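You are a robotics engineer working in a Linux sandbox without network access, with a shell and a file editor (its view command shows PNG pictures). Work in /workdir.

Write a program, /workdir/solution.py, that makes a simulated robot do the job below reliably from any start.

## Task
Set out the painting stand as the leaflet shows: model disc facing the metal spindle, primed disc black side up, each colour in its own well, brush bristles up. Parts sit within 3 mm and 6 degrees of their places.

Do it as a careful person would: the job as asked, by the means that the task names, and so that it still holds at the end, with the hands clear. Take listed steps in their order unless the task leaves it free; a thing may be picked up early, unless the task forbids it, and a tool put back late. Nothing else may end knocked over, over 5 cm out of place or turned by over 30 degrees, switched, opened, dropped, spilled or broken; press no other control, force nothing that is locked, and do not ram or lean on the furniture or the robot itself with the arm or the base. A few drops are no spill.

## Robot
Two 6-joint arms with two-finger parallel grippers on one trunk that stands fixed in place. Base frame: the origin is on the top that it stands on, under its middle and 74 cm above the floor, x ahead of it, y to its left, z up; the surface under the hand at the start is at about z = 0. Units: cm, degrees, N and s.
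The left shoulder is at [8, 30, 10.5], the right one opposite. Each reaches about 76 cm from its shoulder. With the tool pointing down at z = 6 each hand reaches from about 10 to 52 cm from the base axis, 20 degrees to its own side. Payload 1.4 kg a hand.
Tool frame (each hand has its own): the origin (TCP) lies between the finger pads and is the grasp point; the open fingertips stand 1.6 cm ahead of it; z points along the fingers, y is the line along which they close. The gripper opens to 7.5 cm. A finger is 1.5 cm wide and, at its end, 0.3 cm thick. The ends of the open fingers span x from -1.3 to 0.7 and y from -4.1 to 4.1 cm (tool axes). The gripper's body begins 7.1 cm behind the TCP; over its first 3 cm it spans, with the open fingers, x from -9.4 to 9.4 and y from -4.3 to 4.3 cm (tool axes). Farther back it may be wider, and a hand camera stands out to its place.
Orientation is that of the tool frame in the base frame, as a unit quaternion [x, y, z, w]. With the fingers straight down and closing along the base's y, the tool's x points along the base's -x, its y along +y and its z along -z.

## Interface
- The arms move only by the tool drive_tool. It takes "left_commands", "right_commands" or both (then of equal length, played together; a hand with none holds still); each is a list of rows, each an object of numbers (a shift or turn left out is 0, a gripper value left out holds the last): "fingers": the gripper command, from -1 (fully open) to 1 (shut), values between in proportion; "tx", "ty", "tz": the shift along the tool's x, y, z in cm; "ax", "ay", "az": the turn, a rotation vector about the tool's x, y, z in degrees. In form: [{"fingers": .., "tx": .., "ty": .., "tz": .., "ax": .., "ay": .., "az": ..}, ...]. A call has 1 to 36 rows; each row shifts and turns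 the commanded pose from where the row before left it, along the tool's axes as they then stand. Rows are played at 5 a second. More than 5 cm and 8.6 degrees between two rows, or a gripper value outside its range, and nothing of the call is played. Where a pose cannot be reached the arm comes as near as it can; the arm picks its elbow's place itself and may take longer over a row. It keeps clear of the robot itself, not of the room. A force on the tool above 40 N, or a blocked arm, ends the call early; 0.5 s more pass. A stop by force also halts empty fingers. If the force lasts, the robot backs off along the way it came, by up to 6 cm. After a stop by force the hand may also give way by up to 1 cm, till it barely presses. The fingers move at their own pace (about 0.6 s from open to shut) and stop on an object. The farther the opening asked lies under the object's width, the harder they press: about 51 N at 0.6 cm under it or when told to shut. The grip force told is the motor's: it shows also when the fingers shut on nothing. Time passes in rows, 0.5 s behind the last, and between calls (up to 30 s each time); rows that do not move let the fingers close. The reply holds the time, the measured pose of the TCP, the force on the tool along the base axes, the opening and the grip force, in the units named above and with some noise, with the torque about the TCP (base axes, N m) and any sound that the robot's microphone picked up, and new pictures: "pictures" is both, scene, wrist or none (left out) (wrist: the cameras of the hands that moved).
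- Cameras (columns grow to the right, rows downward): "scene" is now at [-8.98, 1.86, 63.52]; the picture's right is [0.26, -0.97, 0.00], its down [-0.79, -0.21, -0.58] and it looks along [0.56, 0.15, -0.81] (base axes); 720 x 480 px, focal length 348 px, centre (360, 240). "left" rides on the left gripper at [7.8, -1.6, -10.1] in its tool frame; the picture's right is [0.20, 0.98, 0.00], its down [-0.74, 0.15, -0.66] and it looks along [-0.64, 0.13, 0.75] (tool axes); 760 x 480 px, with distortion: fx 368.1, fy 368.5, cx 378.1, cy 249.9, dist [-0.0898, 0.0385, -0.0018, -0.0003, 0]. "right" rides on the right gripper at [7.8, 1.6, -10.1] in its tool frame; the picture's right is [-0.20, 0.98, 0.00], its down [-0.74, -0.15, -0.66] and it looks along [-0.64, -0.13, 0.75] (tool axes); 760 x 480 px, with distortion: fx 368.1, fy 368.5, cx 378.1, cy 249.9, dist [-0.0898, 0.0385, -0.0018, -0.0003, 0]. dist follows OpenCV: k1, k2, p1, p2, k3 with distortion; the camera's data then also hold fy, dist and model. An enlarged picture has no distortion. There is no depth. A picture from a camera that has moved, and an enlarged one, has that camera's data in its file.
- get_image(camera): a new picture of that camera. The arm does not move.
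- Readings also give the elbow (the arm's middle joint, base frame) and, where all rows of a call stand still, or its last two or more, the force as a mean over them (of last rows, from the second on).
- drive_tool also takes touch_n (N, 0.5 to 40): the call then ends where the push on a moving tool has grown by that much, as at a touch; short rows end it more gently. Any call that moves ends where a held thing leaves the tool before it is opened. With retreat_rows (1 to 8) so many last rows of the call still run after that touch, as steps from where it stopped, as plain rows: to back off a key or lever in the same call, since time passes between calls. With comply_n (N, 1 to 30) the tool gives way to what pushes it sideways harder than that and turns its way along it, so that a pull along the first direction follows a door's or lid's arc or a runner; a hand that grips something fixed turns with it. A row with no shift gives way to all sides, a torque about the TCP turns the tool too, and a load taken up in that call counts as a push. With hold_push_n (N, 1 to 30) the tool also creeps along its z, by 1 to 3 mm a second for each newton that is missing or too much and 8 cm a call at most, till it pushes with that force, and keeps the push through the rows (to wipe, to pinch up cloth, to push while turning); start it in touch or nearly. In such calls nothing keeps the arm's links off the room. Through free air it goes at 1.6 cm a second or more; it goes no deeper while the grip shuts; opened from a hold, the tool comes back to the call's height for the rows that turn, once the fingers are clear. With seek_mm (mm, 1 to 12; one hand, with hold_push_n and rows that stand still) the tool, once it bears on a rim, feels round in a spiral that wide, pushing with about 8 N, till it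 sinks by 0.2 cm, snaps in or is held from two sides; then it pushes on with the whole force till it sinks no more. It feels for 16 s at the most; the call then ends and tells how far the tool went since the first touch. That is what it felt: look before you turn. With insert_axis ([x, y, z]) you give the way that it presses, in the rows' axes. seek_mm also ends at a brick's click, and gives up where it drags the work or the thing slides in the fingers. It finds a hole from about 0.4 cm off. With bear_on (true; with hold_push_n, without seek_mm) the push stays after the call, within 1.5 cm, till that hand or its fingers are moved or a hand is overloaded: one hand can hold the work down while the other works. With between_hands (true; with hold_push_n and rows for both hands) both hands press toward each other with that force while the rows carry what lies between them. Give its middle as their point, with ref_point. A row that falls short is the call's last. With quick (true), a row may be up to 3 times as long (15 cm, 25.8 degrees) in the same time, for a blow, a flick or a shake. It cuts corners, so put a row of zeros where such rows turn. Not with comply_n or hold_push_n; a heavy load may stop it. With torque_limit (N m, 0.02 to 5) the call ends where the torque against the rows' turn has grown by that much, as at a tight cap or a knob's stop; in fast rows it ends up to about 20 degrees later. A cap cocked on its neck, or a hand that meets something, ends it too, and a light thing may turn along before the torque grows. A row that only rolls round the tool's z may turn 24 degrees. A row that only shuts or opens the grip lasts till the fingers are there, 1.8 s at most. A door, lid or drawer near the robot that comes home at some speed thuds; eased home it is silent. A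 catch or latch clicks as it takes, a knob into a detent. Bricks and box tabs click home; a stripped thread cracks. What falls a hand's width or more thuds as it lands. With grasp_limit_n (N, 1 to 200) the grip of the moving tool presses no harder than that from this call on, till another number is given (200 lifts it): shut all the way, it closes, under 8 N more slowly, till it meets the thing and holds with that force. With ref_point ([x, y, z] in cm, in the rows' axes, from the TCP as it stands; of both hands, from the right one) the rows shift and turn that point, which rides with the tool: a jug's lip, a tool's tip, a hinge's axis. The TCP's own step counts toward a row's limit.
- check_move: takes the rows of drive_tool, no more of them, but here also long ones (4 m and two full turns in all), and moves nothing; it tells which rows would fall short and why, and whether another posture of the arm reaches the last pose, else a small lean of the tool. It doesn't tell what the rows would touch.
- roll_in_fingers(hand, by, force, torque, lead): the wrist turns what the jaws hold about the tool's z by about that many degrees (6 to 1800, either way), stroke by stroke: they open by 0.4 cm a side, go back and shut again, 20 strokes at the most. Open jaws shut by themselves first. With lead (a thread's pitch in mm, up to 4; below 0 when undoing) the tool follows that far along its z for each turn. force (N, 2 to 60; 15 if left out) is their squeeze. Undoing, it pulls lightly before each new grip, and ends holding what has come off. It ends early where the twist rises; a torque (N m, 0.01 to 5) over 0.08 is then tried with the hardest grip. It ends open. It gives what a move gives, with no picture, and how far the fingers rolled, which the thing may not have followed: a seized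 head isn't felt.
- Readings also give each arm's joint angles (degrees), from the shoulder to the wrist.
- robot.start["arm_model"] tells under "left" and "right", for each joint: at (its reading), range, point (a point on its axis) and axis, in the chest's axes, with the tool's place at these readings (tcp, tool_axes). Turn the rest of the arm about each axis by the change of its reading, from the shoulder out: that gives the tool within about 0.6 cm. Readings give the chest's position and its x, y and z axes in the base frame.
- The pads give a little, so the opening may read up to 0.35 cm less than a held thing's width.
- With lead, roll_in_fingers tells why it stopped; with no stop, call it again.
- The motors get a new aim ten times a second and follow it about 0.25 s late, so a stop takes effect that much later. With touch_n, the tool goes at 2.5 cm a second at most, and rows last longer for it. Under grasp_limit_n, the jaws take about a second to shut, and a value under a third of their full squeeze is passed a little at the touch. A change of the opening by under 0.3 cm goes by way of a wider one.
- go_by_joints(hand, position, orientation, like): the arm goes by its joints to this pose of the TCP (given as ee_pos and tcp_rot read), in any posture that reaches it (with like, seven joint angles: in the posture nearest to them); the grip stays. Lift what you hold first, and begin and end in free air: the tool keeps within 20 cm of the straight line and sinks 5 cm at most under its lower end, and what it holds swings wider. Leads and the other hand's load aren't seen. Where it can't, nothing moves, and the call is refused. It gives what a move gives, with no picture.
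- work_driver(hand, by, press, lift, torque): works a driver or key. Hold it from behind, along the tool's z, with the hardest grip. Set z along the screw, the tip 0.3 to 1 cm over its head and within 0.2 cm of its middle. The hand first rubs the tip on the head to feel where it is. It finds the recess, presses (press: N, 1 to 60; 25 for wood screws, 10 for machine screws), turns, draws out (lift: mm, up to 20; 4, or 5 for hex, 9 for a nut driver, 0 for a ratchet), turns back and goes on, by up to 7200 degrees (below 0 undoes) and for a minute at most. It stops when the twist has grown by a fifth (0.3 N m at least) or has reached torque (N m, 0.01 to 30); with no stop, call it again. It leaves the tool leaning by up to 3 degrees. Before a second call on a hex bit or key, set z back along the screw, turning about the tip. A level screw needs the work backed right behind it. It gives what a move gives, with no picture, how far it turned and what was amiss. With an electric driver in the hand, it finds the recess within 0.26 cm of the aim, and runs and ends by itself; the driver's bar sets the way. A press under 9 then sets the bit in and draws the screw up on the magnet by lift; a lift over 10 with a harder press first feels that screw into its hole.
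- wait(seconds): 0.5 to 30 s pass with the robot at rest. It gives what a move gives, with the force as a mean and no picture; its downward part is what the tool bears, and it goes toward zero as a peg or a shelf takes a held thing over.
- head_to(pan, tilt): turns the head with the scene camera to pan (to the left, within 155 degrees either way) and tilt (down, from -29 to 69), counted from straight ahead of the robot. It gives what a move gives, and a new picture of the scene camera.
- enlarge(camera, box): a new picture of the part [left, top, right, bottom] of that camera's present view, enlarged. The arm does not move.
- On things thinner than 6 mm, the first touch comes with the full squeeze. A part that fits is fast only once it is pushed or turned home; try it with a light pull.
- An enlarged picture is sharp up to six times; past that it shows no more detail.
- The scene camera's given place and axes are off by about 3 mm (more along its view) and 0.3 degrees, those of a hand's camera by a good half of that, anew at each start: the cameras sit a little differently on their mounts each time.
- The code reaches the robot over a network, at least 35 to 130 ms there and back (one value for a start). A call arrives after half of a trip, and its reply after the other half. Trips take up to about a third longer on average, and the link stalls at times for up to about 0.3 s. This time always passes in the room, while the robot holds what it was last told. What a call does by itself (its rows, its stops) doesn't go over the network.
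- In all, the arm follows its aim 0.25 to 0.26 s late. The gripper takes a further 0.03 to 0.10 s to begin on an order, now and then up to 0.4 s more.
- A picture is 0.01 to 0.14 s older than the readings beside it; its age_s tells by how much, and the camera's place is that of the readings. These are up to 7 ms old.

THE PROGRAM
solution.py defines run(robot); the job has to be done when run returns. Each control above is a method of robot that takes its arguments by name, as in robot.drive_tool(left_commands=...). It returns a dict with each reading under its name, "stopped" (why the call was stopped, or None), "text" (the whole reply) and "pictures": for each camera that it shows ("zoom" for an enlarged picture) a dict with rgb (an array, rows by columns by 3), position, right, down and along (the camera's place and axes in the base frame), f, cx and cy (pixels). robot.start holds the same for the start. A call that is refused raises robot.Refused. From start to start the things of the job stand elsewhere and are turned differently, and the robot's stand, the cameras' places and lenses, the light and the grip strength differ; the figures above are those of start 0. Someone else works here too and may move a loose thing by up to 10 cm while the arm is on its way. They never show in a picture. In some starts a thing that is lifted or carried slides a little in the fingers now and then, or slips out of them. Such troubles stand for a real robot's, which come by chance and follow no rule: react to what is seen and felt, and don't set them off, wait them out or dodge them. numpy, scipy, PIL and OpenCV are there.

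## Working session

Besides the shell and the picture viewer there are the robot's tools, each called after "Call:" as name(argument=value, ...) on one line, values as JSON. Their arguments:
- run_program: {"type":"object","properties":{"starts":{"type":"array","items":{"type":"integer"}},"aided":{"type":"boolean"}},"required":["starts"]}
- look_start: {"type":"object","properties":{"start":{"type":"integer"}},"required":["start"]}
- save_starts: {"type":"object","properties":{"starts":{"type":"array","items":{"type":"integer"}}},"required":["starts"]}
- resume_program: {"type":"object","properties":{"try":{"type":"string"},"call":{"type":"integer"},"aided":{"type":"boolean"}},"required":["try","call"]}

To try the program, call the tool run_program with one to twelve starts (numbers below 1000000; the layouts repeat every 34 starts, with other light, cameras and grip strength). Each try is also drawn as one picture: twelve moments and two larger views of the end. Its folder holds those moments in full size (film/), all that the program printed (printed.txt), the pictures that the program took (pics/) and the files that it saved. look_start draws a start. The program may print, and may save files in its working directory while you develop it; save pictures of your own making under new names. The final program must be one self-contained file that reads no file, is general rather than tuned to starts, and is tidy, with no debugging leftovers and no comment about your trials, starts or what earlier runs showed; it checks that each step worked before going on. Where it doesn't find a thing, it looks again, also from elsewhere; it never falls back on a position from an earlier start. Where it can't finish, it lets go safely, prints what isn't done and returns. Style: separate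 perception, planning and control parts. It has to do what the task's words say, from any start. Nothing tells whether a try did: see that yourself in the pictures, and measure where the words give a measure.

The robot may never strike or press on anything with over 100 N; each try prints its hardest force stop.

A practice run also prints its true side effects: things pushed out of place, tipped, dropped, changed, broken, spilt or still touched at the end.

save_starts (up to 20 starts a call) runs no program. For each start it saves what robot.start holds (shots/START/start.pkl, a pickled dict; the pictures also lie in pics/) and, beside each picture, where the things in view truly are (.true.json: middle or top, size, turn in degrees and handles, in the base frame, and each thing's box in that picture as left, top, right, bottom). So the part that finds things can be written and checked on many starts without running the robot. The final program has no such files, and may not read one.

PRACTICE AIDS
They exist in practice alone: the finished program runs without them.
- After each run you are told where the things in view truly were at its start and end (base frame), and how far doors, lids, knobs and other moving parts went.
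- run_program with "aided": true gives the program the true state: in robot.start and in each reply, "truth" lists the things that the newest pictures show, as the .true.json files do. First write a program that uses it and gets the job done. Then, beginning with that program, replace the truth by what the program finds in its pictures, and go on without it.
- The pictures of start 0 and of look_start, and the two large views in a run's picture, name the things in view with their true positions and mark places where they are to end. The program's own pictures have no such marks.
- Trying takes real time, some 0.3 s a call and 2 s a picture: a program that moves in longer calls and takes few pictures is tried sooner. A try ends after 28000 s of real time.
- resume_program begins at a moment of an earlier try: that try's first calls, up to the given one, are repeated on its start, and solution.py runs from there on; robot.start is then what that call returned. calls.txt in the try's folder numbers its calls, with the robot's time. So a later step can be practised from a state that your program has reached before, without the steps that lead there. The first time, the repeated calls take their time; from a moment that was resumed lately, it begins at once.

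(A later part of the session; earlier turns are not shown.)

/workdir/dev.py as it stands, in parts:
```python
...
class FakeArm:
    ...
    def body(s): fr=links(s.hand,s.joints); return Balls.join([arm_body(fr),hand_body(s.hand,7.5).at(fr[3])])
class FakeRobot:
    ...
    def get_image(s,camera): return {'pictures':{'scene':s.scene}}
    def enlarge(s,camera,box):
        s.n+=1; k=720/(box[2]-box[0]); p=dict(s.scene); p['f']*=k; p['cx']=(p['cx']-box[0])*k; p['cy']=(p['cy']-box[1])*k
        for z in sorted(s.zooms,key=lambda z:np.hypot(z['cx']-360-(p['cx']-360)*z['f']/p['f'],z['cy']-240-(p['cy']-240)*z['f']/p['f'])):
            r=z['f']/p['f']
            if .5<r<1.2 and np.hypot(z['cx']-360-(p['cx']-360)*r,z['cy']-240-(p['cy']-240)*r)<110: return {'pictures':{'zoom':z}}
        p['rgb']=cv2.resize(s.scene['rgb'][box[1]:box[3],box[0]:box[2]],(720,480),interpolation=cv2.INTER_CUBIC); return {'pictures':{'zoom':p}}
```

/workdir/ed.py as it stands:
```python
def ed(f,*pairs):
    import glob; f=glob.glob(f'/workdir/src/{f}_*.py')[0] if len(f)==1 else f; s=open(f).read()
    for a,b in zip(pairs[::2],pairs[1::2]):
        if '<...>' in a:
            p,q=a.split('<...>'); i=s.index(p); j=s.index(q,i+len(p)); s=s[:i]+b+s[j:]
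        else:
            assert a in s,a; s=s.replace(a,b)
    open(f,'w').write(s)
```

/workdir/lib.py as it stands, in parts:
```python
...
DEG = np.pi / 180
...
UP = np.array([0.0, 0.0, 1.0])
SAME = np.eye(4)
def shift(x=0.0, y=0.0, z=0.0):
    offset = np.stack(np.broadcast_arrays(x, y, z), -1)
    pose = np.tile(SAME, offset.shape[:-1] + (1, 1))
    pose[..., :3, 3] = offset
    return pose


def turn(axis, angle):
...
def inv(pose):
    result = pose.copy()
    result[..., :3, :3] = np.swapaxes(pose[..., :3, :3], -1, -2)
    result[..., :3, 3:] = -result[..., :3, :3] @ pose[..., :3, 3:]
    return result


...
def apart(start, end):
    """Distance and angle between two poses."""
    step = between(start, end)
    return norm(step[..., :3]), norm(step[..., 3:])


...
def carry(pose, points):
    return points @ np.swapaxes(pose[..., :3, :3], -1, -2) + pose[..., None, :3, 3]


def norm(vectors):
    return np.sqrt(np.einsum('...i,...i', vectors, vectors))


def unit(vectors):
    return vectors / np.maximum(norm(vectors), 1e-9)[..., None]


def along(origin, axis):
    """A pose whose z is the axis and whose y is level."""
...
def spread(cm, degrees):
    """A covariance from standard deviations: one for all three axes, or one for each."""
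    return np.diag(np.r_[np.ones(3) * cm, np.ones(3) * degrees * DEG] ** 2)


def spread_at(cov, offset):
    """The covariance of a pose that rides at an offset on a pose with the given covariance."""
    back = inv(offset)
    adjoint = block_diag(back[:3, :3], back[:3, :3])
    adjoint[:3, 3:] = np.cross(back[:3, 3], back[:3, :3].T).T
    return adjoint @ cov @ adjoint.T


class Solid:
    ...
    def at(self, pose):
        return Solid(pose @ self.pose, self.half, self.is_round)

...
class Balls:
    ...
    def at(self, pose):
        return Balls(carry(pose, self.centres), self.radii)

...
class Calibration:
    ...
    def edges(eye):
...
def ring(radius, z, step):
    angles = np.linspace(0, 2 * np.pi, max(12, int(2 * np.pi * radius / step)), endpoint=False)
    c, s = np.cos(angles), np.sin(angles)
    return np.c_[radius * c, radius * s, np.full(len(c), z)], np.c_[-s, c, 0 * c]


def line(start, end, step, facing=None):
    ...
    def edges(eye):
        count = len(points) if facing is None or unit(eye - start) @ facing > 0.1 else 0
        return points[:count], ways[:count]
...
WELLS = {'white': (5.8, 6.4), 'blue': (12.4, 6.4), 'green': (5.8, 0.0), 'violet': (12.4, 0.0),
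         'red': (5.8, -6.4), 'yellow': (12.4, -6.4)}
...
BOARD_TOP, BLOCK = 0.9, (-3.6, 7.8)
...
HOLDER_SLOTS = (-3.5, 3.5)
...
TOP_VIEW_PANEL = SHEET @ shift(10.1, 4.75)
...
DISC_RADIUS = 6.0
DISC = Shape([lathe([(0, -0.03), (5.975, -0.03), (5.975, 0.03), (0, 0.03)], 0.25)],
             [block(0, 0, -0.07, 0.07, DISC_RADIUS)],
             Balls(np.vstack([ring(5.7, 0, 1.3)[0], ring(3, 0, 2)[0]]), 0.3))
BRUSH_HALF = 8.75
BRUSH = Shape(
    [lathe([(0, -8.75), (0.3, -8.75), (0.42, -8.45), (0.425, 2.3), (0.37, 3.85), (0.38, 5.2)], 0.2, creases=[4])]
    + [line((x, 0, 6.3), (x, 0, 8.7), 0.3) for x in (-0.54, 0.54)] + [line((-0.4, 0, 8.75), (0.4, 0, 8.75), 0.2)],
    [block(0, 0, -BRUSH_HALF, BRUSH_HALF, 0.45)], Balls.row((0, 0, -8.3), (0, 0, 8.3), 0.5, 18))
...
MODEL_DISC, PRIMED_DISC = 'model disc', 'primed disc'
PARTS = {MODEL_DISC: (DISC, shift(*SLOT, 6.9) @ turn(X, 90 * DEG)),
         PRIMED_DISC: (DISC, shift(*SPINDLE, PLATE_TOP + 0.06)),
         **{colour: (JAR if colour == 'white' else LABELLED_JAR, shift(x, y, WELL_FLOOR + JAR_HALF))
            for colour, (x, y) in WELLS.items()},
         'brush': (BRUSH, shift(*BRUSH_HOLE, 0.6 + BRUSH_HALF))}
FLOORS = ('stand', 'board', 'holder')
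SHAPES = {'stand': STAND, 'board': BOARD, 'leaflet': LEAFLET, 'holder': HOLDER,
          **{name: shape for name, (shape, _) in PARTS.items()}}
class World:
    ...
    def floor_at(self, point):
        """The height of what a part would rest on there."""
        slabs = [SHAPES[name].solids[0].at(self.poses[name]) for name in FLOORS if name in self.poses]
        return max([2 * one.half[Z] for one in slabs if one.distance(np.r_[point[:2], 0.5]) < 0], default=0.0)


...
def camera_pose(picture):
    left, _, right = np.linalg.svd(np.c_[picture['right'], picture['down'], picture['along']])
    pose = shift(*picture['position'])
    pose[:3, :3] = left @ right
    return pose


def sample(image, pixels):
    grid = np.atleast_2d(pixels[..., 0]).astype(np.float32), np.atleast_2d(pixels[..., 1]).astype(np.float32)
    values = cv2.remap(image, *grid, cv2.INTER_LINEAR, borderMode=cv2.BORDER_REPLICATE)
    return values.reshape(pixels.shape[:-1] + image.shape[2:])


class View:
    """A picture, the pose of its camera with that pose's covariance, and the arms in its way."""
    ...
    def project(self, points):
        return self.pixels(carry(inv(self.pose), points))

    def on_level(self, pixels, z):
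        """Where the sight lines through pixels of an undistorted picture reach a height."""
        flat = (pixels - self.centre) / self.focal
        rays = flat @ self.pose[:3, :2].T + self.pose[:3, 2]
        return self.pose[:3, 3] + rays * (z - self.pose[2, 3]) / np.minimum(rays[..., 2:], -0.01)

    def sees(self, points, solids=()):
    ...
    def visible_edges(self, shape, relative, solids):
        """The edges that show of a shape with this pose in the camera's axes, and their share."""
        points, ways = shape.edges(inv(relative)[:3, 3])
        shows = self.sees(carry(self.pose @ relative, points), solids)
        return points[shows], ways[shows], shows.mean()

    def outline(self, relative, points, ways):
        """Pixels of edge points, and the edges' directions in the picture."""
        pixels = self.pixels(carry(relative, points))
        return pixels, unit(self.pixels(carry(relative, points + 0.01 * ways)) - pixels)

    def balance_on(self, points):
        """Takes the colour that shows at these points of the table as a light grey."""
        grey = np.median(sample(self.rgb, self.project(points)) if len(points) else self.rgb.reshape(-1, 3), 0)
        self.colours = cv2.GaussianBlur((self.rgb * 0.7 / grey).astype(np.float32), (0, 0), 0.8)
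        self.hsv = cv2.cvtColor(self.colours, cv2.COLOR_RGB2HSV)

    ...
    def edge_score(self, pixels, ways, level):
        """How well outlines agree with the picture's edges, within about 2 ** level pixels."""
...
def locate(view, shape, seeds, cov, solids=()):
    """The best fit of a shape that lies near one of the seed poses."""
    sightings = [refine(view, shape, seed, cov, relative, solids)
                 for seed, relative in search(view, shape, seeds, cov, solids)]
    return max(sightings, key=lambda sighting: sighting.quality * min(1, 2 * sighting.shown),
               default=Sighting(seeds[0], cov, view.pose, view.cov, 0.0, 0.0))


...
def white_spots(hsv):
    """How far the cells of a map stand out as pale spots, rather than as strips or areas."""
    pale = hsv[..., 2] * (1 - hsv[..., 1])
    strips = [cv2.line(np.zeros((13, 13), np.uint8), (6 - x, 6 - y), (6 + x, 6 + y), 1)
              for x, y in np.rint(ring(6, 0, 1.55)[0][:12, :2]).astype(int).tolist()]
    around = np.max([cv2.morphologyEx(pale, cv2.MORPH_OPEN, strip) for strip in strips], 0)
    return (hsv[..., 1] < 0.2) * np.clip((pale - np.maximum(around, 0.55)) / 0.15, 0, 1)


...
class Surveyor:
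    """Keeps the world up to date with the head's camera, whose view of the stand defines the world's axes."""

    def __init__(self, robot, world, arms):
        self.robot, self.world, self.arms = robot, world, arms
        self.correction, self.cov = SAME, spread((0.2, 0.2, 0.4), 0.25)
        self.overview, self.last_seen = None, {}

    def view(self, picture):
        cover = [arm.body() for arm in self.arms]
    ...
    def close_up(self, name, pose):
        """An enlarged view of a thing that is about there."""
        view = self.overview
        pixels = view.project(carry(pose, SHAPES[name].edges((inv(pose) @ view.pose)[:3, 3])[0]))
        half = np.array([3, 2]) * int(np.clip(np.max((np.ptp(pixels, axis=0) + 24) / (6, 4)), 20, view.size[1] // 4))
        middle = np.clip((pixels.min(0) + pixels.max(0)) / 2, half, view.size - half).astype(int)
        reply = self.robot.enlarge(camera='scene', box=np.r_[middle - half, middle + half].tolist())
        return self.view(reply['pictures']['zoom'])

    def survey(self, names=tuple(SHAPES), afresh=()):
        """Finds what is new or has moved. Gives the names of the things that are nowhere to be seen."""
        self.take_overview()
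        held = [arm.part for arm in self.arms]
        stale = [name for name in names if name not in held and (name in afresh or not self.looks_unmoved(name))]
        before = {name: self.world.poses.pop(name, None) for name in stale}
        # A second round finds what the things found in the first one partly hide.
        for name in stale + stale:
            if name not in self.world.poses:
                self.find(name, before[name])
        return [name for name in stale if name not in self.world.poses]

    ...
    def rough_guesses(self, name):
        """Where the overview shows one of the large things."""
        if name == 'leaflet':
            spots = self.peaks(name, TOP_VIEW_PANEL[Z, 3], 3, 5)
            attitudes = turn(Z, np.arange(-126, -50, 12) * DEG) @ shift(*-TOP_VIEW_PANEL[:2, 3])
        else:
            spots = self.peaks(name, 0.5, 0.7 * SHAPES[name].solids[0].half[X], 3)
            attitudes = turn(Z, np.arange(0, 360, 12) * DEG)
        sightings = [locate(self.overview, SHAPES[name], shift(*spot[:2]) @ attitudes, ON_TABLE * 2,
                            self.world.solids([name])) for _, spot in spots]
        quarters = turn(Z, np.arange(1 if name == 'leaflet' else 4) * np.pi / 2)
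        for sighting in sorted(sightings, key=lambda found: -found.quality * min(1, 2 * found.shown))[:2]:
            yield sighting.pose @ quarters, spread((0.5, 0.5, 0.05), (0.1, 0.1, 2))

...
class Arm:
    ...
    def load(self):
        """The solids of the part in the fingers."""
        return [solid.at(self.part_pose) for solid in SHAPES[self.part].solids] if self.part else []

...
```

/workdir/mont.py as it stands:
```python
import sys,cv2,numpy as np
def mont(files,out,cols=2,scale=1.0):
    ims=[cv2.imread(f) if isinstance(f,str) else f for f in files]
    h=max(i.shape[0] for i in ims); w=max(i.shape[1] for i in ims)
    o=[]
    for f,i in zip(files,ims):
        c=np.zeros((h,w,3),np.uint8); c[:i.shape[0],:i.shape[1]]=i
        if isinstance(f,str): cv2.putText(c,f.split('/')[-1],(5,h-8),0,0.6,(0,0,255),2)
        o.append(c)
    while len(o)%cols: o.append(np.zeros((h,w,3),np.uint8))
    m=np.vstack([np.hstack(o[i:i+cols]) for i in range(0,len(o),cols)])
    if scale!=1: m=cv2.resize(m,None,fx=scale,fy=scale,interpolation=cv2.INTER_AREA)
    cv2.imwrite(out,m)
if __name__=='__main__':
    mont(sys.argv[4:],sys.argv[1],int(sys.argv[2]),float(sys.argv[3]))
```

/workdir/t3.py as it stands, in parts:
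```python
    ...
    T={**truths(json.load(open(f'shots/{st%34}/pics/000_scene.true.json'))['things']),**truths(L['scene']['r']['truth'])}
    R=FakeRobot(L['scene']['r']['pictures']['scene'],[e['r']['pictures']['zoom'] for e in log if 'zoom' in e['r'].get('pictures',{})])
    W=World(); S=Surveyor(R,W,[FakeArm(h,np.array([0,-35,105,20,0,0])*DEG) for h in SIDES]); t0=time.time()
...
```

```bash
cd /workdir && sed -n 490,545p runs/012_start40/log.txt | cut -c1-150
```

```text
272  474   glide -> [40.14 -2.59 12.44] err [-0.1 0.08 -0.18] 0.4 3.56
273  474   glide -> [40.14 -2.59 12.44] err [-0.02 0.16 -0.28] 0.2 3.56
274  475   glide -> [40.14 -2.59 12.44] err [-0.07 0.05 -0.36] 0.5 3.56
275  476   glide -> [40.14 -2.59 12.44] err [0.02 0.1 -0.33] 0.4 3.56
276  477  grip -> width 0.76
277  479  glide -> [40.16 -2.48 15.71] err [-0.08 0.14 -0.24] 0.3 0.76 TRUE-est [-0.3 -0.15 0.] tilt 0/0
277  479 carry_on
277  479  put_down 1.1 left [27.69 24.03 9.35]
278  483   follow -> left 2 [-24 -17 115 67 -25 -53] lag [-0.02 -0.15 -0.26] 0.76
279  483   loc205 stand hand q 0.84 sh 0.19 obj 0.00 0.0 cam 0.05 0.1
279  483   measure_hold 0.76
280  483    loc206 brush hand q 0.88 sh 0.70 obj 0.02 0.3 cam 0.03 0.0
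280  483    loc207 brush head q 0.95 sh 0.57 obj 0.04 0.1 cam 0.12 0.1
280  483    loc208 brush head q 0.95 sh 0.57 obj 0.04 0.3 cam 0.10 0.0
280  483    loc209 brush hand q 0.89 sh 0.71 obj 0.03 0.4 cam 0.03 0.0
280  483    loc210 brush hand q 0.92 sh 0.78 obj 0.35 1.9 cam 0.07 0.1
280  483    loc211 brush head q 0.95 sh 0.60 obj 0.10 0.3 cam 0.03 0.1
280  483    loc212 brush head q 0.95 sh 0.71 obj 0.78 6.1 cam 0.08 0.0
280  483    loc213 brush hand q 0.89 sh 0.85 obj 0.20 0.6 cam 0.10 0.2
280  483    loc214 brush hand q 0.91 sh 0.72 obj 0.95 1.1 cam 0.06 0.1
280  483    loc215 brush head q 0.96 sh 0.58 obj 0.21 1.0 cam 0.10 0.1
280  483    loc216 brush head q 0.87 sh 0.92 obj 2.44 17.9 cam 0.04 0.0
280  483    loc217 brush hand q 0.31 sh 0.99 obj 1.54 1.6 cam 0.14 0.3
280  483   measure_hold -> slid [0.91 -0.03 -0.05 -0.56 -5.84 0.32] drift [-0.05 -0.03 -0.05] TRUE-est [0.47 0.34 0.44] tilt 0/6
280  483 carry_on
280  483  put_down 1.1 left [27.69 24.03 9.35]
281  487   follow -> left 2 [-18 -13 111 70 -19 -49] lag [-0.02 0.01 -0.35] 0.76
282  487   loc218 stand hand q 0.81 sh 0.20 obj 0.00 0.0 cam 0.06 0.1
282  487   measure_hold 0.76
283  487    loc219 brush hand q 0.90 sh 0.85 obj 0.04 0.3 cam 0.08 0.1
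283  487    loc220 brush head q 0.90 sh 0.60 obj 0.02 0.4 cam 0.28 0.3
283  487    loc221 brush head q 0.92 sh 0.60 obj 0.05 0.9 cam 0.15 0.1
283  487    loc222 brush hand q 0.89 sh 0.85 obj 0.05 0.4 cam 0.09 0.2
283  487    loc223 brush hand q 0.93 sh 0.81 obj 0.42 2.0 cam 0.08 0.1
283  487    loc224 brush head q 0.89 sh 0.57 obj 0.01 0.2 cam 0.11 0.2
283  487    loc225 brush head q 0.94 sh 0.51 obj 0.86 4.8 cam 0.04 0.0
283  487    loc226 brush hand q 0.93 sh 0.75 obj 0.47 0.1 cam 0.04 0.1
283  487    loc227 brush hand q 0.89 sh 0.79 obj 3.89 4.1 cam 0.08 0.1
283  487    loc228 brush head q 0.66 sh 0.59 obj 0.17 2.5 cam 0.17 0.2
283  487    loc229 brush head q 0.82 sh 0.72 obj 2.07 14.8 cam 0.10 0.1
283  487    loc230 brush hand q 0.37 sh 1.00 obj 1.46 1.2 cam 0.10 0.2
283  487   measure_hold -> slid [0.05 -0.02 0.02 0.03 -0.47 -0.01] drift [-0.03 -0.06 -0.05] TRUE-est [0.45 0.31 0.4] tilt 6/1
284  490   glide -> [28.35 24.51 15.09] err [0. 0.01 -0.14] 0.5 0.76 TRUE-est [0.49 0.31 0.4] tilt 6/0
285  491   glide -> [28.35 24.51 14.44] err [0.02 0.03 -0.31] 0.3 0.76 TRUE-est [0.38 0.29 0.41] tilt 6/0
286  492   glide -> [28.35 24.51 14.44] err [-0.08 -0.08 -0.12] 0.1 0.76 TRUE-est [0.49 0.39 0.42] tilt 6/0
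287  493   glide -> [28.35 24.51 14.44] err [0.04 0.05 -0.03] 0.3 0.76 TRUE-est [0.46 0.27 0.43] tilt 6/0
288  494   glide -> [28.35 24.51 13.04] err [0.13 0.03 0.09] 0.4 0.76 TRUE-est [0.47 0.37 0.41] tilt 6/0
289  496   glide -> [28.35 24.51 12.14] err [0.14 0.03 0.01] 0.3 0.76 TRUE-est [0.47 0.38 0.39] tilt 6/0
290  496   glide -> [28.35 24.51 12.14] err [0.12 0.05 0.01] 0.3 0.76 TRUE-est [0.49 0.35 0.39] tilt 6/0
291  497   glide -> [28.35 24.51 12.14] err [0.13 0.07 0.02] 0.3 0.76 TRUE-est [0.47 0.33 0.38] tilt 6/0
292  498   glide -> [28.35 24.51 12.14] err [0.11 0.05 0.02] 0.3 0.76 TRUE-est [0.5 0.36 0.38] tilt 6/0
293  499   glide -> [28.35 24.51 11.69] err [0.09 -0.02 0.08] 0.4 0.76 TRUE-est [0.51 0.43 0.47] tilt 6/0
294  500   glide -> [28.35 24.51 11.44] err [0.06 0.06 0.23] 0.6 0.76 TRUE-est [0.43 0.35 0.38] tilt 6/1
294  500   release
295  501    glide -> [28.41 24.57 11.67] err [-0. 0.04 0.] 0.3 0.76
296  502    truth brush [28.2, 23.8, 9.4] 2.0 2
```

```bash
cd /workdir && python3 locs.py 40 206 207 213 212
```

```text
(no output)
```

View /workdir/v/m.png

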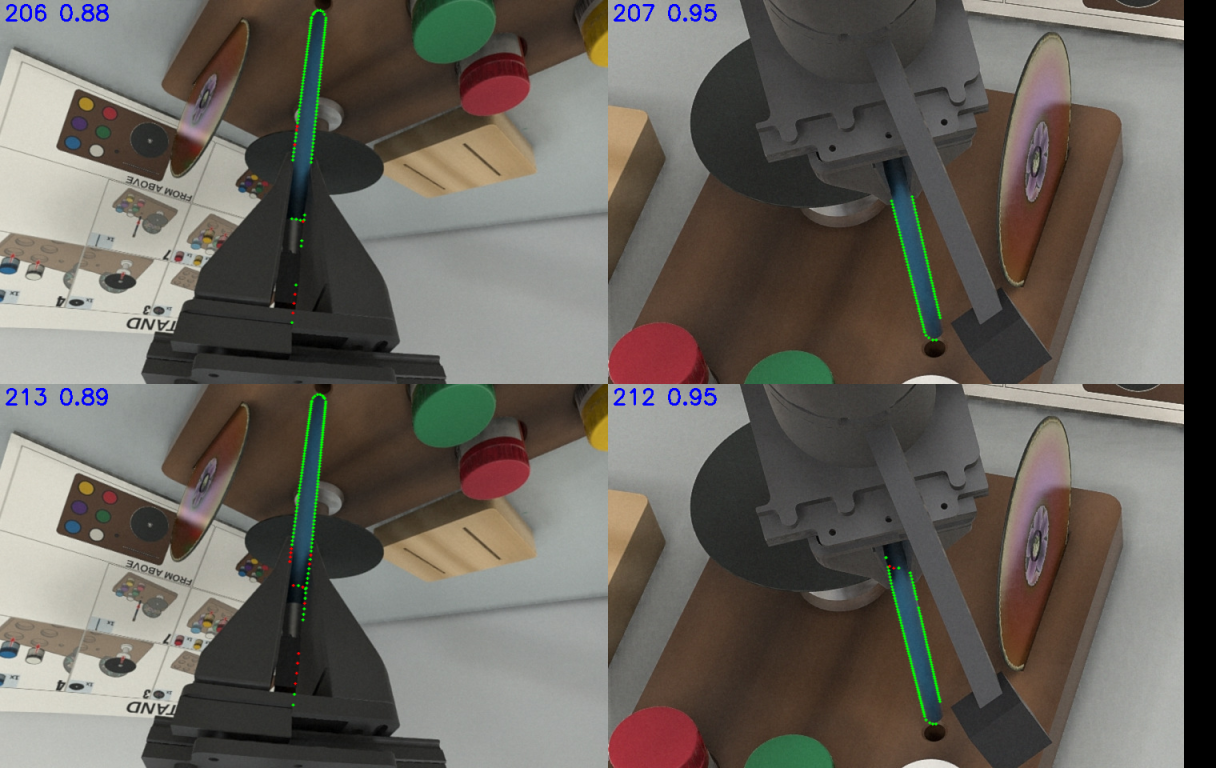

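```bash
cd /workdir && cp -r src src_v2 && cat > src/e_survey.py <<'E'
# ======================================================================================
# Perception: finding the things
# ======================================================================================

# Hue, its tolerance, and the ranges of saturation and brightness, the table counting as grey 0.7.
TINTS = {'stand': (22, 14, (0.25, 0.7), (0.1, 0.58)), 'board': (35, 12, (0.23, 0.58), (0.55, 2)),
         'blue': (206, 18, (0.45, 1), (0.2, 2)), 'green': (142, 25, (0.33, 1), (0.15, 2)),
         'violet': (270, 25, (0.33, 1), (0.15, 2)), 'red': (354, 14, (0.48, 1), (0.3, 2)),
         'yellow': (47, 12, (0.58, 1), (0.45, 2)), 'holder': (34, 12, (0.23, 0.6), (0.3, 2))}
TINTS.update(leaflet=TINTS['stand'], brush=TINTS['blue'])
STRAY = 42  # What lies farther than this to the side of the large things belongs to another job.
CELL = 0.8
TABLE_GRID = np.stack(np.meshgrid(np.arange(-12, 73, CELL), np.arange(-82, 75, CELL), [0.0], indexing='ij'), -1)[:, :, 0]
TABLE_MIDDLE = TABLE_GRID[(np.abs(TABLE_GRID - (24, 0, 0)) < (25, 34, 1)).all(-1)][::3]
ON_TABLE = spread((1.5, 1.5, 0.03), (0.05, 0.05, 6))
# The play that a part has in its seat.
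PLAY = {**dict.fromkeys(PARTS, spread((0.08, 0.08, 0.04), 0.7)),
        MODEL_DISC: spread_at(spread((0.3, 0.03, 0.06), (3, 0.5, 0)), shift(y=DISC_RADIUS)),
        'brush': spread_at(spread(0.05, (3, 3, 0.5)), shift(z=BRUSH_HALF - 1))}
END_OVER_END = turn(X, np.pi)


def attitudes(*tilts_and_counts):
    return np.concatenate([turn(Z, np.arange(count) * 2 * np.pi / count) @ turn(X, tilt * DEG)
                           for tilt, count in tilts_and_counts])


def tinted(hsv, name):
    hue, tolerance, saturation, brightness = TINTS[name]
    h, s, v = np.moveaxis(hsv, -1, 0)
    return ((np.abs((h - hue + 180) % 360 - 180) < tolerance)
            & (s >= saturation[0]) & (s <= saturation[1]) & (v > brightness[0]) & (v < brightness[1]))


def white_spots(hsv):
    """How far the cells of a map stand out as pale spots, rather than as strips or areas."""
    pale = hsv[..., 2] * (1 - hsv[..., 1])
    strips = [cv2.line(np.zeros((13, 13), np.uint8), (6 - x, 6 - y), (6 + x, 6 + y), 1)
              for x, y in np.rint(ring(6, 0, 1.55)[0][:12, :2]).astype(int).tolist()]
    around = np.max([cv2.morphologyEx(pale, cv2.MORPH_OPEN, strip) for strip in strips], 0)
    return (hsv[..., 1] < 0.2) * np.clip((pale - np.maximum(around, 0.55)) / 0.15, 0, 1)


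def believable(sighting, name):
    return sighting.quality > (0.68 if name in PARTS else 0.55) and sighting.shown > 0.3


class Finder:
    """Finds things in an overview, and checks them in the views that close_up gives of a thing at a pose."""

    def __init__(self, world, overview, close_up):
        self.world, self.overview, self.close_up = world, overview, close_up
        overview.balance_on(TABLE_MIDDLE[overview.sees(TABLE_MIDDLE, world.obstacles())])

    def find(self, name):
        """A sighting of the thing, or None."""
        shape, solids = SHAPES[name], self.world.solids([name])
        for seeds, cov in self.expectations(name):
            view = self.close_up(name, seeds[0])
            sighting = locate(view, shape, seeds, cov, solids)
            if believable(sighting, name) and (shape is DISC or self.has_its_colours(name, view, sighting.pose)):
                return sighting
        for seeds, cov in self.guesses(name) if name in PARTS else self.rough_guesses(name):
            view = self.close_up(name, seeds[0])
            sighting = locate(view, shape, seeds, cov, solids)
            if len(seeds) > 1 and name in PARTS and sighting.quality > 0.45:
                sighting = self.at_rest(name, view, self.way_round(name, view, sighting))
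            if believable(sighting, name) and self.has_its_colours(name, view, sighting.pose):
                return sighting
        return None

    def expectations(self, name):
        """Where a part was left, as sets of poses with their covariance."""
        if name in PARTS and name in self.world.missed:
            before = self.world.missed[name]
            if 'stand' in self.world.poses and apart(before, self.world.goal(name))[0] < 1:
                yield [self.world.goal(name)], PLAY[name]
            yield [before], spread(0.3, 3)

    def guesses(self, name):
        """Where else a part may be: in its holder, or loose wherever the overview shows the like of it."""
        poses, shape = self.world.poses, SHAPES[name]
        if name in WELLS:
            for spot in self.peaks(name, 3.6, 1.3, 8):
                middle = self.overview.behind(spot, self.world.floor_at(spot) + 2.8) - 0.55 * UP
                yield shift(*middle) @ attitudes((0, 2), (18, 5), (90, 10)), spread(0.5, (9, 9, 0))
        if shape is DISC:
            for y in HOLDER_SLOTS if 'holder' in poses else ():
                foot = poses['holder'] @ shift(0, y, 1)
                if (inv(foot) @ self.overview.pose)[Y, 3] > 0:
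                    foot = foot @ turn(Z, np.pi)
                upright = shift(z=DISC_RADIUS) @ turn(X, 90 * DEG)
                yield [foot @ upright], spread_at(spread(0.15, (3, 0, 1)), upright)
            for spot in self.circles(name, 3):
                middles = np.array([self.overview.behind(spot, z) for z in (0.5, 3, 6)])
                yield np.concatenate(shift(*middles.T)[:, None] @ attitudes((0, 1), (16, 6))), spread((0.7, 0.7, 1), (7, 7, 0))
        if shape is BRUSH:
            if 'board' in poses:
                yield [poses['board'] @ shift(*BLOCK, 1.1 + BRUSH_HALF)], PLAY[name] + spread(0.08, 0)
            for spot in self.peaks(name, 3.6, 3, 3):
                middle = self.overview.behind(spot, self.world.floor_at(spot) + 1)
                yield shift(*middle) @ attitudes((90, 24)) @ shift(z=2.4), spread((0.8, 0.8, 1.5), (10, 6, 0))

    def rough_guesses(self, name):
        """Where the overview shows one of the large things."""
        if name == 'leaflet':
            spots = self.peaks(name, TOP_VIEW_PANEL[Z, 3], 3, 5)
            ways = turn(Z, np.arange(-126, -50, 12) * DEG) @ shift(*-TOP_VIEW_PANEL[:2, 3])
        else:
            spots = self.peaks(name, 0.5, 0.7 * SHAPES[name].solids[0].half[X], 3)
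            ways = attitudes((0, 30))
        sightings = [locate(self.overview, SHAPES[name], shift(*spot[:2]) @ ways, ON_TABLE * 2,
                            self.world.solids([name])) for spot in spots]
        quarters = attitudes((0, 1 if name == 'leaflet' else 4))
        for sighting in sorted(sightings, key=lambda found: -found.quality * min(1, 2 * found.shown))[:2]:
            yield sighting.pose @ quarters, spread((0.5, 0.5, 0.05), (0.1, 0.1, 2))

    def peaks(self, name, z, radius, count):
        """The free places at a height where the overview shows most of a thing's colour."""
        view, grid = self.overview, TABLE_GRID + z * UP
        hsv = sample(view.hsv, view.project(grid))
        mask = white_spots(hsv) if name == 'white' else tinted(hsv, name) * 1.0
        points, beneath = grid[mask > 0], FLOORS if name in PARTS else ()
        unexplained = view.sees(view.behind(points, 0.1), self.world.solids([name, *beneath]))
        mask[mask > 0] *= view.sees(points, self.world.solids([name])) * np.maximum(unexplained, 0.3 * (name in PARTS))
        return self.summits(name, cv2.GaussianBlur(mask, (0, 0), radius / CELL, borderType=cv2.BORDER_CONSTANT),
                            grid, 3 * radius, count)

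    def circles(self, name, count):
        """The places where the overview shows the outline of a disc that lies about flat."""
        view, grid = self.overview, TABLE_GRID + 2 * UP
        middles = inv(view.pose) @ shift(*np.moveaxis(grid, -1, 0))
        scores = np.max([view.edge_score(*view.outline(middles @ way, *ring(DISC_RADIUS, 0, 1)), 1)
                         for way in attitudes((0, 1), (16, 6))], 0)
        others = [solid.at(pose) for other, pose in self.world.poses.items() if SHAPES[other] is DISC for solid in DISC.solids]
        scores *= view.sees(view.behind(grid, -1).reshape(-1, 3), others).reshape(scores.shape)
        return self.summits(name, scores, grid, DISC_RADIUS, count)

    def summits(self, name, scores, grid, spacing, count):
        """The best places on a map of scores. Those far from the robot count less."""
        scores = scores * np.clip(1.8 - norm(grid - (25, 0, 0)) / 70, 0.3, 1)
        if name in PARTS and 'board' in self.world.poses:
            sides = [self.world.poses[floor][Y, 3] for floor in FLOORS if floor in self.world.poses]
            scores *= (grid[..., Y] > min(sides) - STRAY) & (grid[..., Y] < max(sides) + STRAY)
        spots = []
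        while len(spots) < count and scores.max() > 0.06:
            spots.append(grid[np.unravel_index(scores.argmax(), scores.shape)])
            scores[norm(grid - spots[-1]) < spacing] = 0
        return spots

    def way_round(self, name, view, sighting):
        """A part's outline is much the same end over end: this takes the way that fits better."""
        if SHAPES[name] is DISC:
            faces_eye = (inv(sighting.pose) @ view.pose)[Z, 3] > 0
            hsv = sample(self.overview.hsv, self.overview.project(self.face(name, view, sighting.pose)))
            painted = np.sum((hsv[:, 2] < 0.42) & (hsv[:, 1] < 0.25)) > 0.25 * len(hsv)
            return sighting if painted == faces_eye else sighting._replace(
                pose=sighting.pose @ END_OVER_END, cov=spread_at(sighting.cov, END_OVER_END))
        cov = spread((0.2, 0.2, 3 if name == 'brush' else 0.2), (3, 3, 0))
        both = [locate(view, SHAPES[name], [sighting.pose @ way], cov, self.world.solids([name]))
                for way in (SAME, END_OVER_END)]
        return max(both, key=lambda found: found.quality + 0.04 * found.pose[Z, Z])

    def at_rest(self, name, view, sighting):
        """One picture tells little of depth, so a part is taken to rest flat on what is under it, if that fits."""
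        middle, axis = sighting.pose[:3, 3], sighting.pose[:3, Z]
        half, on_end = SHAPES[name].solids[0].half, abs(axis[Z]) > 0.7
        middle = view.behind(middle, self.world.floor_at(middle) + half[Z if on_end else X])
        cov = spread((0.4, 0.4, 0.1), 0.1) if on_end else spread((0.1, 0.4, 0.4), (4, 0.1, 0.1))
        seed = along(middle, axis * UP) if on_end else along(middle, axis * (1, 1, 0))
        flat = turn(Z, np.pi / 2)
        resting = locate(view, SHAPES[name], [seed @ flat], spread_at(cov, flat), self.world.solids([name]))
        return resting if resting.quality > sighting.quality - 0.06 and resting.shown > 0.8 * sighting.shown else sighting

    def face(self, name, view, pose):
        """The points that show of a jar's end or a disc's side."""
        rings = [(1.2, 1.8 if pose[Z, Z] > -0.5 else -1.8)] if name in WELLS else [(radius, 0) for radius in (2, 3, 4, 5)]
        points = carry(pose, np.vstack([ring(radius, z, 0.3)[0] for radius, z in rings]))
        shows = view.sees(points, self.world.solids([name]))
        return points[shows] if shows.any() else points

    def has_its_colours(self, name, view, pose):
        if name in WELLS:
            hsv = sample(self.overview.hsv, self.overview.project(self.face(name, view, pose)))
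            return np.mean(hsv[:, 1] < 0.2 if name == 'white' else tinted(hsv, name)) > 0.4
        if SHAPES[name] is DISC and unit((inv(pose) @ view.pose)[:3, 3])[Z] > 0.1:
            lab = sample(view.lab, view.project(self.face(name, view, pose)))
            return (np.mean(norm(lab - np.median(lab, 0)) > 20) > 0.08) == (name == MODEL_DISC)
        return True


class Surveyor:
    """Keeps the world up to date with the head's camera, whose view of the stand defines the world's axes."""

    def __init__(self, robot, world, arms):
        self.robot, self.world, self.arms = robot, world, arms
        self.correction, self.cov = SAME, spread((0.2, 0.2, 0.4), 0.25)
        self.overview, self.seen_in, self.covs = None, {}, {}

    def view(self, picture):
        cover = [arm.body() for arm in self.arms]
        return View(picture, camera_pose(picture) @ self.correction, self.cov, cover)

    def take_overview(self):
        self.overview = self.view(self.robot.get_image(camera='scene')['pictures']['scene'])
        return Finder(self.world, self.overview, self.close_up)

    def close_up(self, name, pose):
        """An enlarged view of a thing that is about there."""
        view = self.overview
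        pixels = view.project(carry(pose, SHAPES[name].edges((inv(pose) @ view.pose)[:3, 3])[0]))
        span = np.ptp(pixels, axis=0)
        if name == 'brush' and abs(pose[Z, Z]) < 0.1:
            span = np.full(2, 2.6 * BRUSH_HALF * view.focal[0] / (inv(view.pose) @ pose)[Z, 3])
        half = np.array([3, 2]) * int(np.clip(np.max((span + 24) / (6, 4)), 20, view.size[1] // 4))
        middle = np.clip((pixels.min(0) + pixels.max(0)) / 2, half, view.size - half).astype(int)
        reply = self.robot.enlarge(camera='scene', box=np.r_[middle - half, middle + half].tolist())
        return self.view(reply['pictures']['zoom'])

    def doubt(self, *names):
        """The next survey finds these things anew, even if they look unmoved."""
        for name in names:
            self.seen_in.pop(name, None)

    def survey(self, names=tuple(SHAPES)):
        """Finds what is new or has moved. Gives the names of the things that are nowhere to be seen."""
        finder = self.take_overview()
        held = [arm.part for arm in self.arms]
        stale = [name for name in names if name not in held and not self.looks_unmoved(name)]
        self.world.miss(stale)
        # A second round finds what the things found in the first one partly hide.
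        for name in stale + stale[:-1]:
            if name not in self.world.poses:
                self.find(name, finder)
        return [name for name in stale if name not in self.world.poses]

    def looks_unmoved(self, name):
        if name not in self.world.poses or name not in self.seen_in:
            return False
        pose, then, now = self.world.poses[name], self.seen_in[name], self.overview
        points, ways, shown = now.visible_edges(SHAPES[name], inv(now.pose) @ pose, self.world.solids([name]) + then.cover)
        if shown < 0.2:
            return True
        colours = []
        for view in (then, now):
            pixels, slants = view.outline(inv(view.pose) @ pose, points, ways)
            colours.append(sample(view.colours, pixels + slants[:, ::-1] * [[[1.5, -1.5]], [[-1.5, 1.5]]]))
        return np.mean(norm(colours[0] - colours[1]) > 0.12) < 0.12

    def find(self, name, finder):
        sighting = finder.find(name)
        if sighting is None:
            return
        if name == 'stand' and self.correction is SAME:
            self.correction, self.cov = inv(self.overview.pose) @ sighting.camera, spread(0.02, 0.02)
            self.overview.pose, self.overview.cov = sighting.camera, self.cov
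        self.world.put(name, sighting.pose)
        self.seen_in[name], self.covs[name] = finder.overview, sighting.cov
E
python3 - <<'E'
from ed import ed
ed('d','''    def on_level(self, pixels, z):<...>    def sees(''','''    def behind(self, points, z):
        """Where the sight lines through the points reach a height."""
        eye = self.pose[:3, 3]
        return eye + (points - eye) * (z - eye[Z]) / np.minimum(points[..., Z:] - eye[Z], -0.01)

''')
ed('c','''    """The poses of the things that have been found and are not in a hand."""<...>    def fence_in''','''    """The poses of the things that are not in a hand: of those found, and the last ones of those missed."""

    def __init__(self):
        self.poses, self.missed, self.room = {}, {}, None

    def miss(self, names):
        self.missed.update({name: self.poses.pop(name) for name in names if name in self.poses})

    def put(self, name, pose):
        """Notes a thing's pose. The parts that sit in the stand go with it."""
        before = self.missed.pop(name, pose)
        for poses, part in product((self.poses, self.missed), PARTS if name == 'stand' else ()):
            if part in poses and apart(poses[part], before @ PARTS[part][1])[0] < 1:
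                poses[part] = pose @ inv(before) @ poses[part]
        self.poses[name] = pose

''','''    def goal(self, name):''','''    def obstacles(self, without=()):
        """The solids, with those of the missed things, which may only be hidden."""
        return self.solids(without) + [solid.at(pose) for name, pose in self.missed.items() for solid in SHAPES[name].solids]

    def goal(self, name):''')
E
cat t3.py dev.py | cut -c1-240; python3 - <<'E'
import pickle,numpy as np
L=pickle.load(open('/workdir/runs/007_start35/log.pkl','rb'))
print(type(L),len(L)); 
E
```

```text
from dev import *
import lib
Q={}; FL=[]
ob=lib.believable
def bel(s,n): Q.setdefault(n,[]).append(round(float(s.quality),2)); return ob(s,n)
lib.believable=bel
oloc=lib.locate; IM=[]; import os
def loc(view,shape,seeds,cov,solids=()):
    r=oloc(view,shape,seeds,cov,solids)
    if shape is SHAPES.get(os.environ.get('SH')): im=show(view,shape,r,solids); cv2.putText(im,f'{r.quality:.2f} {r.shown:.2f}',(5,25),0,.9,(255,0,0),2); IM.append(im)
    return r
lib.locate=loc
for st in map(int,sys.argv[1:]):
    log=pickle.load(open(f'runs/007_start{st}/log.pkl','rb')); L={e['tag']:e for e in log}; Q.clear(); FL.clear()
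    T={**truths(json.load(open(f'shots/{st%34}/pics/000_scene.true.json'))['things']),**truths(L['scene']['r']['truth'])}
    R=FakeRobot(L['scene']['r']['pictures']['scene'],[e['r']['pictures']['zoom'] for e in log if 'zoom' in e['r'].get('pictures',{})])
    W=World(); S=Surveyor(R,W,[FakeArm(h,np.array([0,-35,105,20,0,0])*DEG) for h in SIDES]); t0=time.time()
    miss=S.survey()
    print(st,miss,R.n,round(time.time()-t0),[f for f in FL if max(f)>.6],' | '.join(f"{n[:3]} {' '.join(map(str,Q[n]))} {norm(p[:3,3]-T[n][:3,3]):.1f} {np.degrees(np.arccos(np.clip(p[:3,2 if n in PARTS else 0]@T[n][:3,2 if n in PARTS else 0
if IM: mont(IM[:4],'v/'+os.environ['SH']+'.png',4,.68)
import pickle,json,time,glob,sys
from lib import *
from mont import mont
np.set_printoptions(precision=2,suppress=True,linewidth=180)
NAMES={'painting stand':'stand','paint jar board':'board','twin disc holder':'holder','painting stand leaflet':'leaflet','model flower disc':MODEL_DISC,'primed black disc':PRIMED_DISC,'blue flat brush':'brush',**{c+' paint jar':c for c in W
def true_pose(t):
    n=NAMES[t['name']]; c=t['centre']; R=turn(Z,t['yaw']*DEG)
    if n in('stand','board','holder'): return shift(c[0],c[1],0.)@R
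    if n=='leaflet': return shift(c[0],c[1],0.)@R@shift(y=-9.55)
    return shift(*map(float,c))@R@turn(X,t['tilt']*DEG)
def truths(l): return {NAMES[t['name']]:true_pose(t) for t in l if t['name'] in NAMES}
def draw(view,shape,rel,solids=(),im=None,col=(0,255,0)):
    im=view.rgb[:,:,::-1].copy() if im is None else im
    p,w,_=view.visible_edges(shape,rel,solids)
    if len(p):
        u,t=view.outline(rel,p,w); off,ok=view.nearest_edges(u,t,3)
        for a,o in zip(u,ok&(abs(off)<1.4)): cv2.circle(im,tuple((a*4).round().astype(int)),5,col if o else (0,0,255),-1,cv2.LINE_AA,2)
    return im
def show(view,shape,s,solids=(),im=None): return draw(view,shape,inv(s.camera)@s.pose,solids,im)
def loadpic(f):
    p=json.load(open(f[:-4]+'.json')); p['rgb']=cv2.imread(f)[:,:,::-1].copy(); return p
class FakeArm:
    part=None
    def __init__(s,h,q): s.hand,s.joints=h,q
    def body(s): fr=links(s.hand,s.joints); return Balls.join([arm_body(fr),hand_body(s.hand,7.5).at(fr[3])])
class FakeRobot:
    """overview + stored zooms; enlarge composes from the sharpest stored pictures"""
    def __init__(s,scene,zooms=()): s.scene,s.zooms,s.n=scene,sorted(zooms,key=lambda p:p['f']),0
    def get_image(s,camera): return {'pictures':{'scene':s.scene}}
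    def enlarge(s,camera,box):
        s.n+=1; k=720/(box[2]-box[0]); p=dict(s.scene); p['f']*=k; p['cx']=(p['cx']-box[0])*k; p['cy']=(p['cy']-box[1])*k
        for z in sorted(s.zooms,key=lambda z:np.hypot(z['cx']-360-(p['cx']-360)*z['f']/p['f'],z['cy']-240-(p['cy']-240)*z['f']/p['f'])):
            r=z['f']/p['f']
            if .5<r<1.2 and np.hypot(z['cx']-360-(p['cx']-360)*r,z['cy']-240-(p['cy']-240)*r)<110: return {'pictures':{'zoom':z}}
        p['rgb']=cv2.resize(s.scene['rgb'][box[1]:box[3],box[0]:box[2]],(720,480),interpolation=cv2.INTER_CUBIC); return {'pictures':{'zoom':p}}
<class 'list'> 20
```

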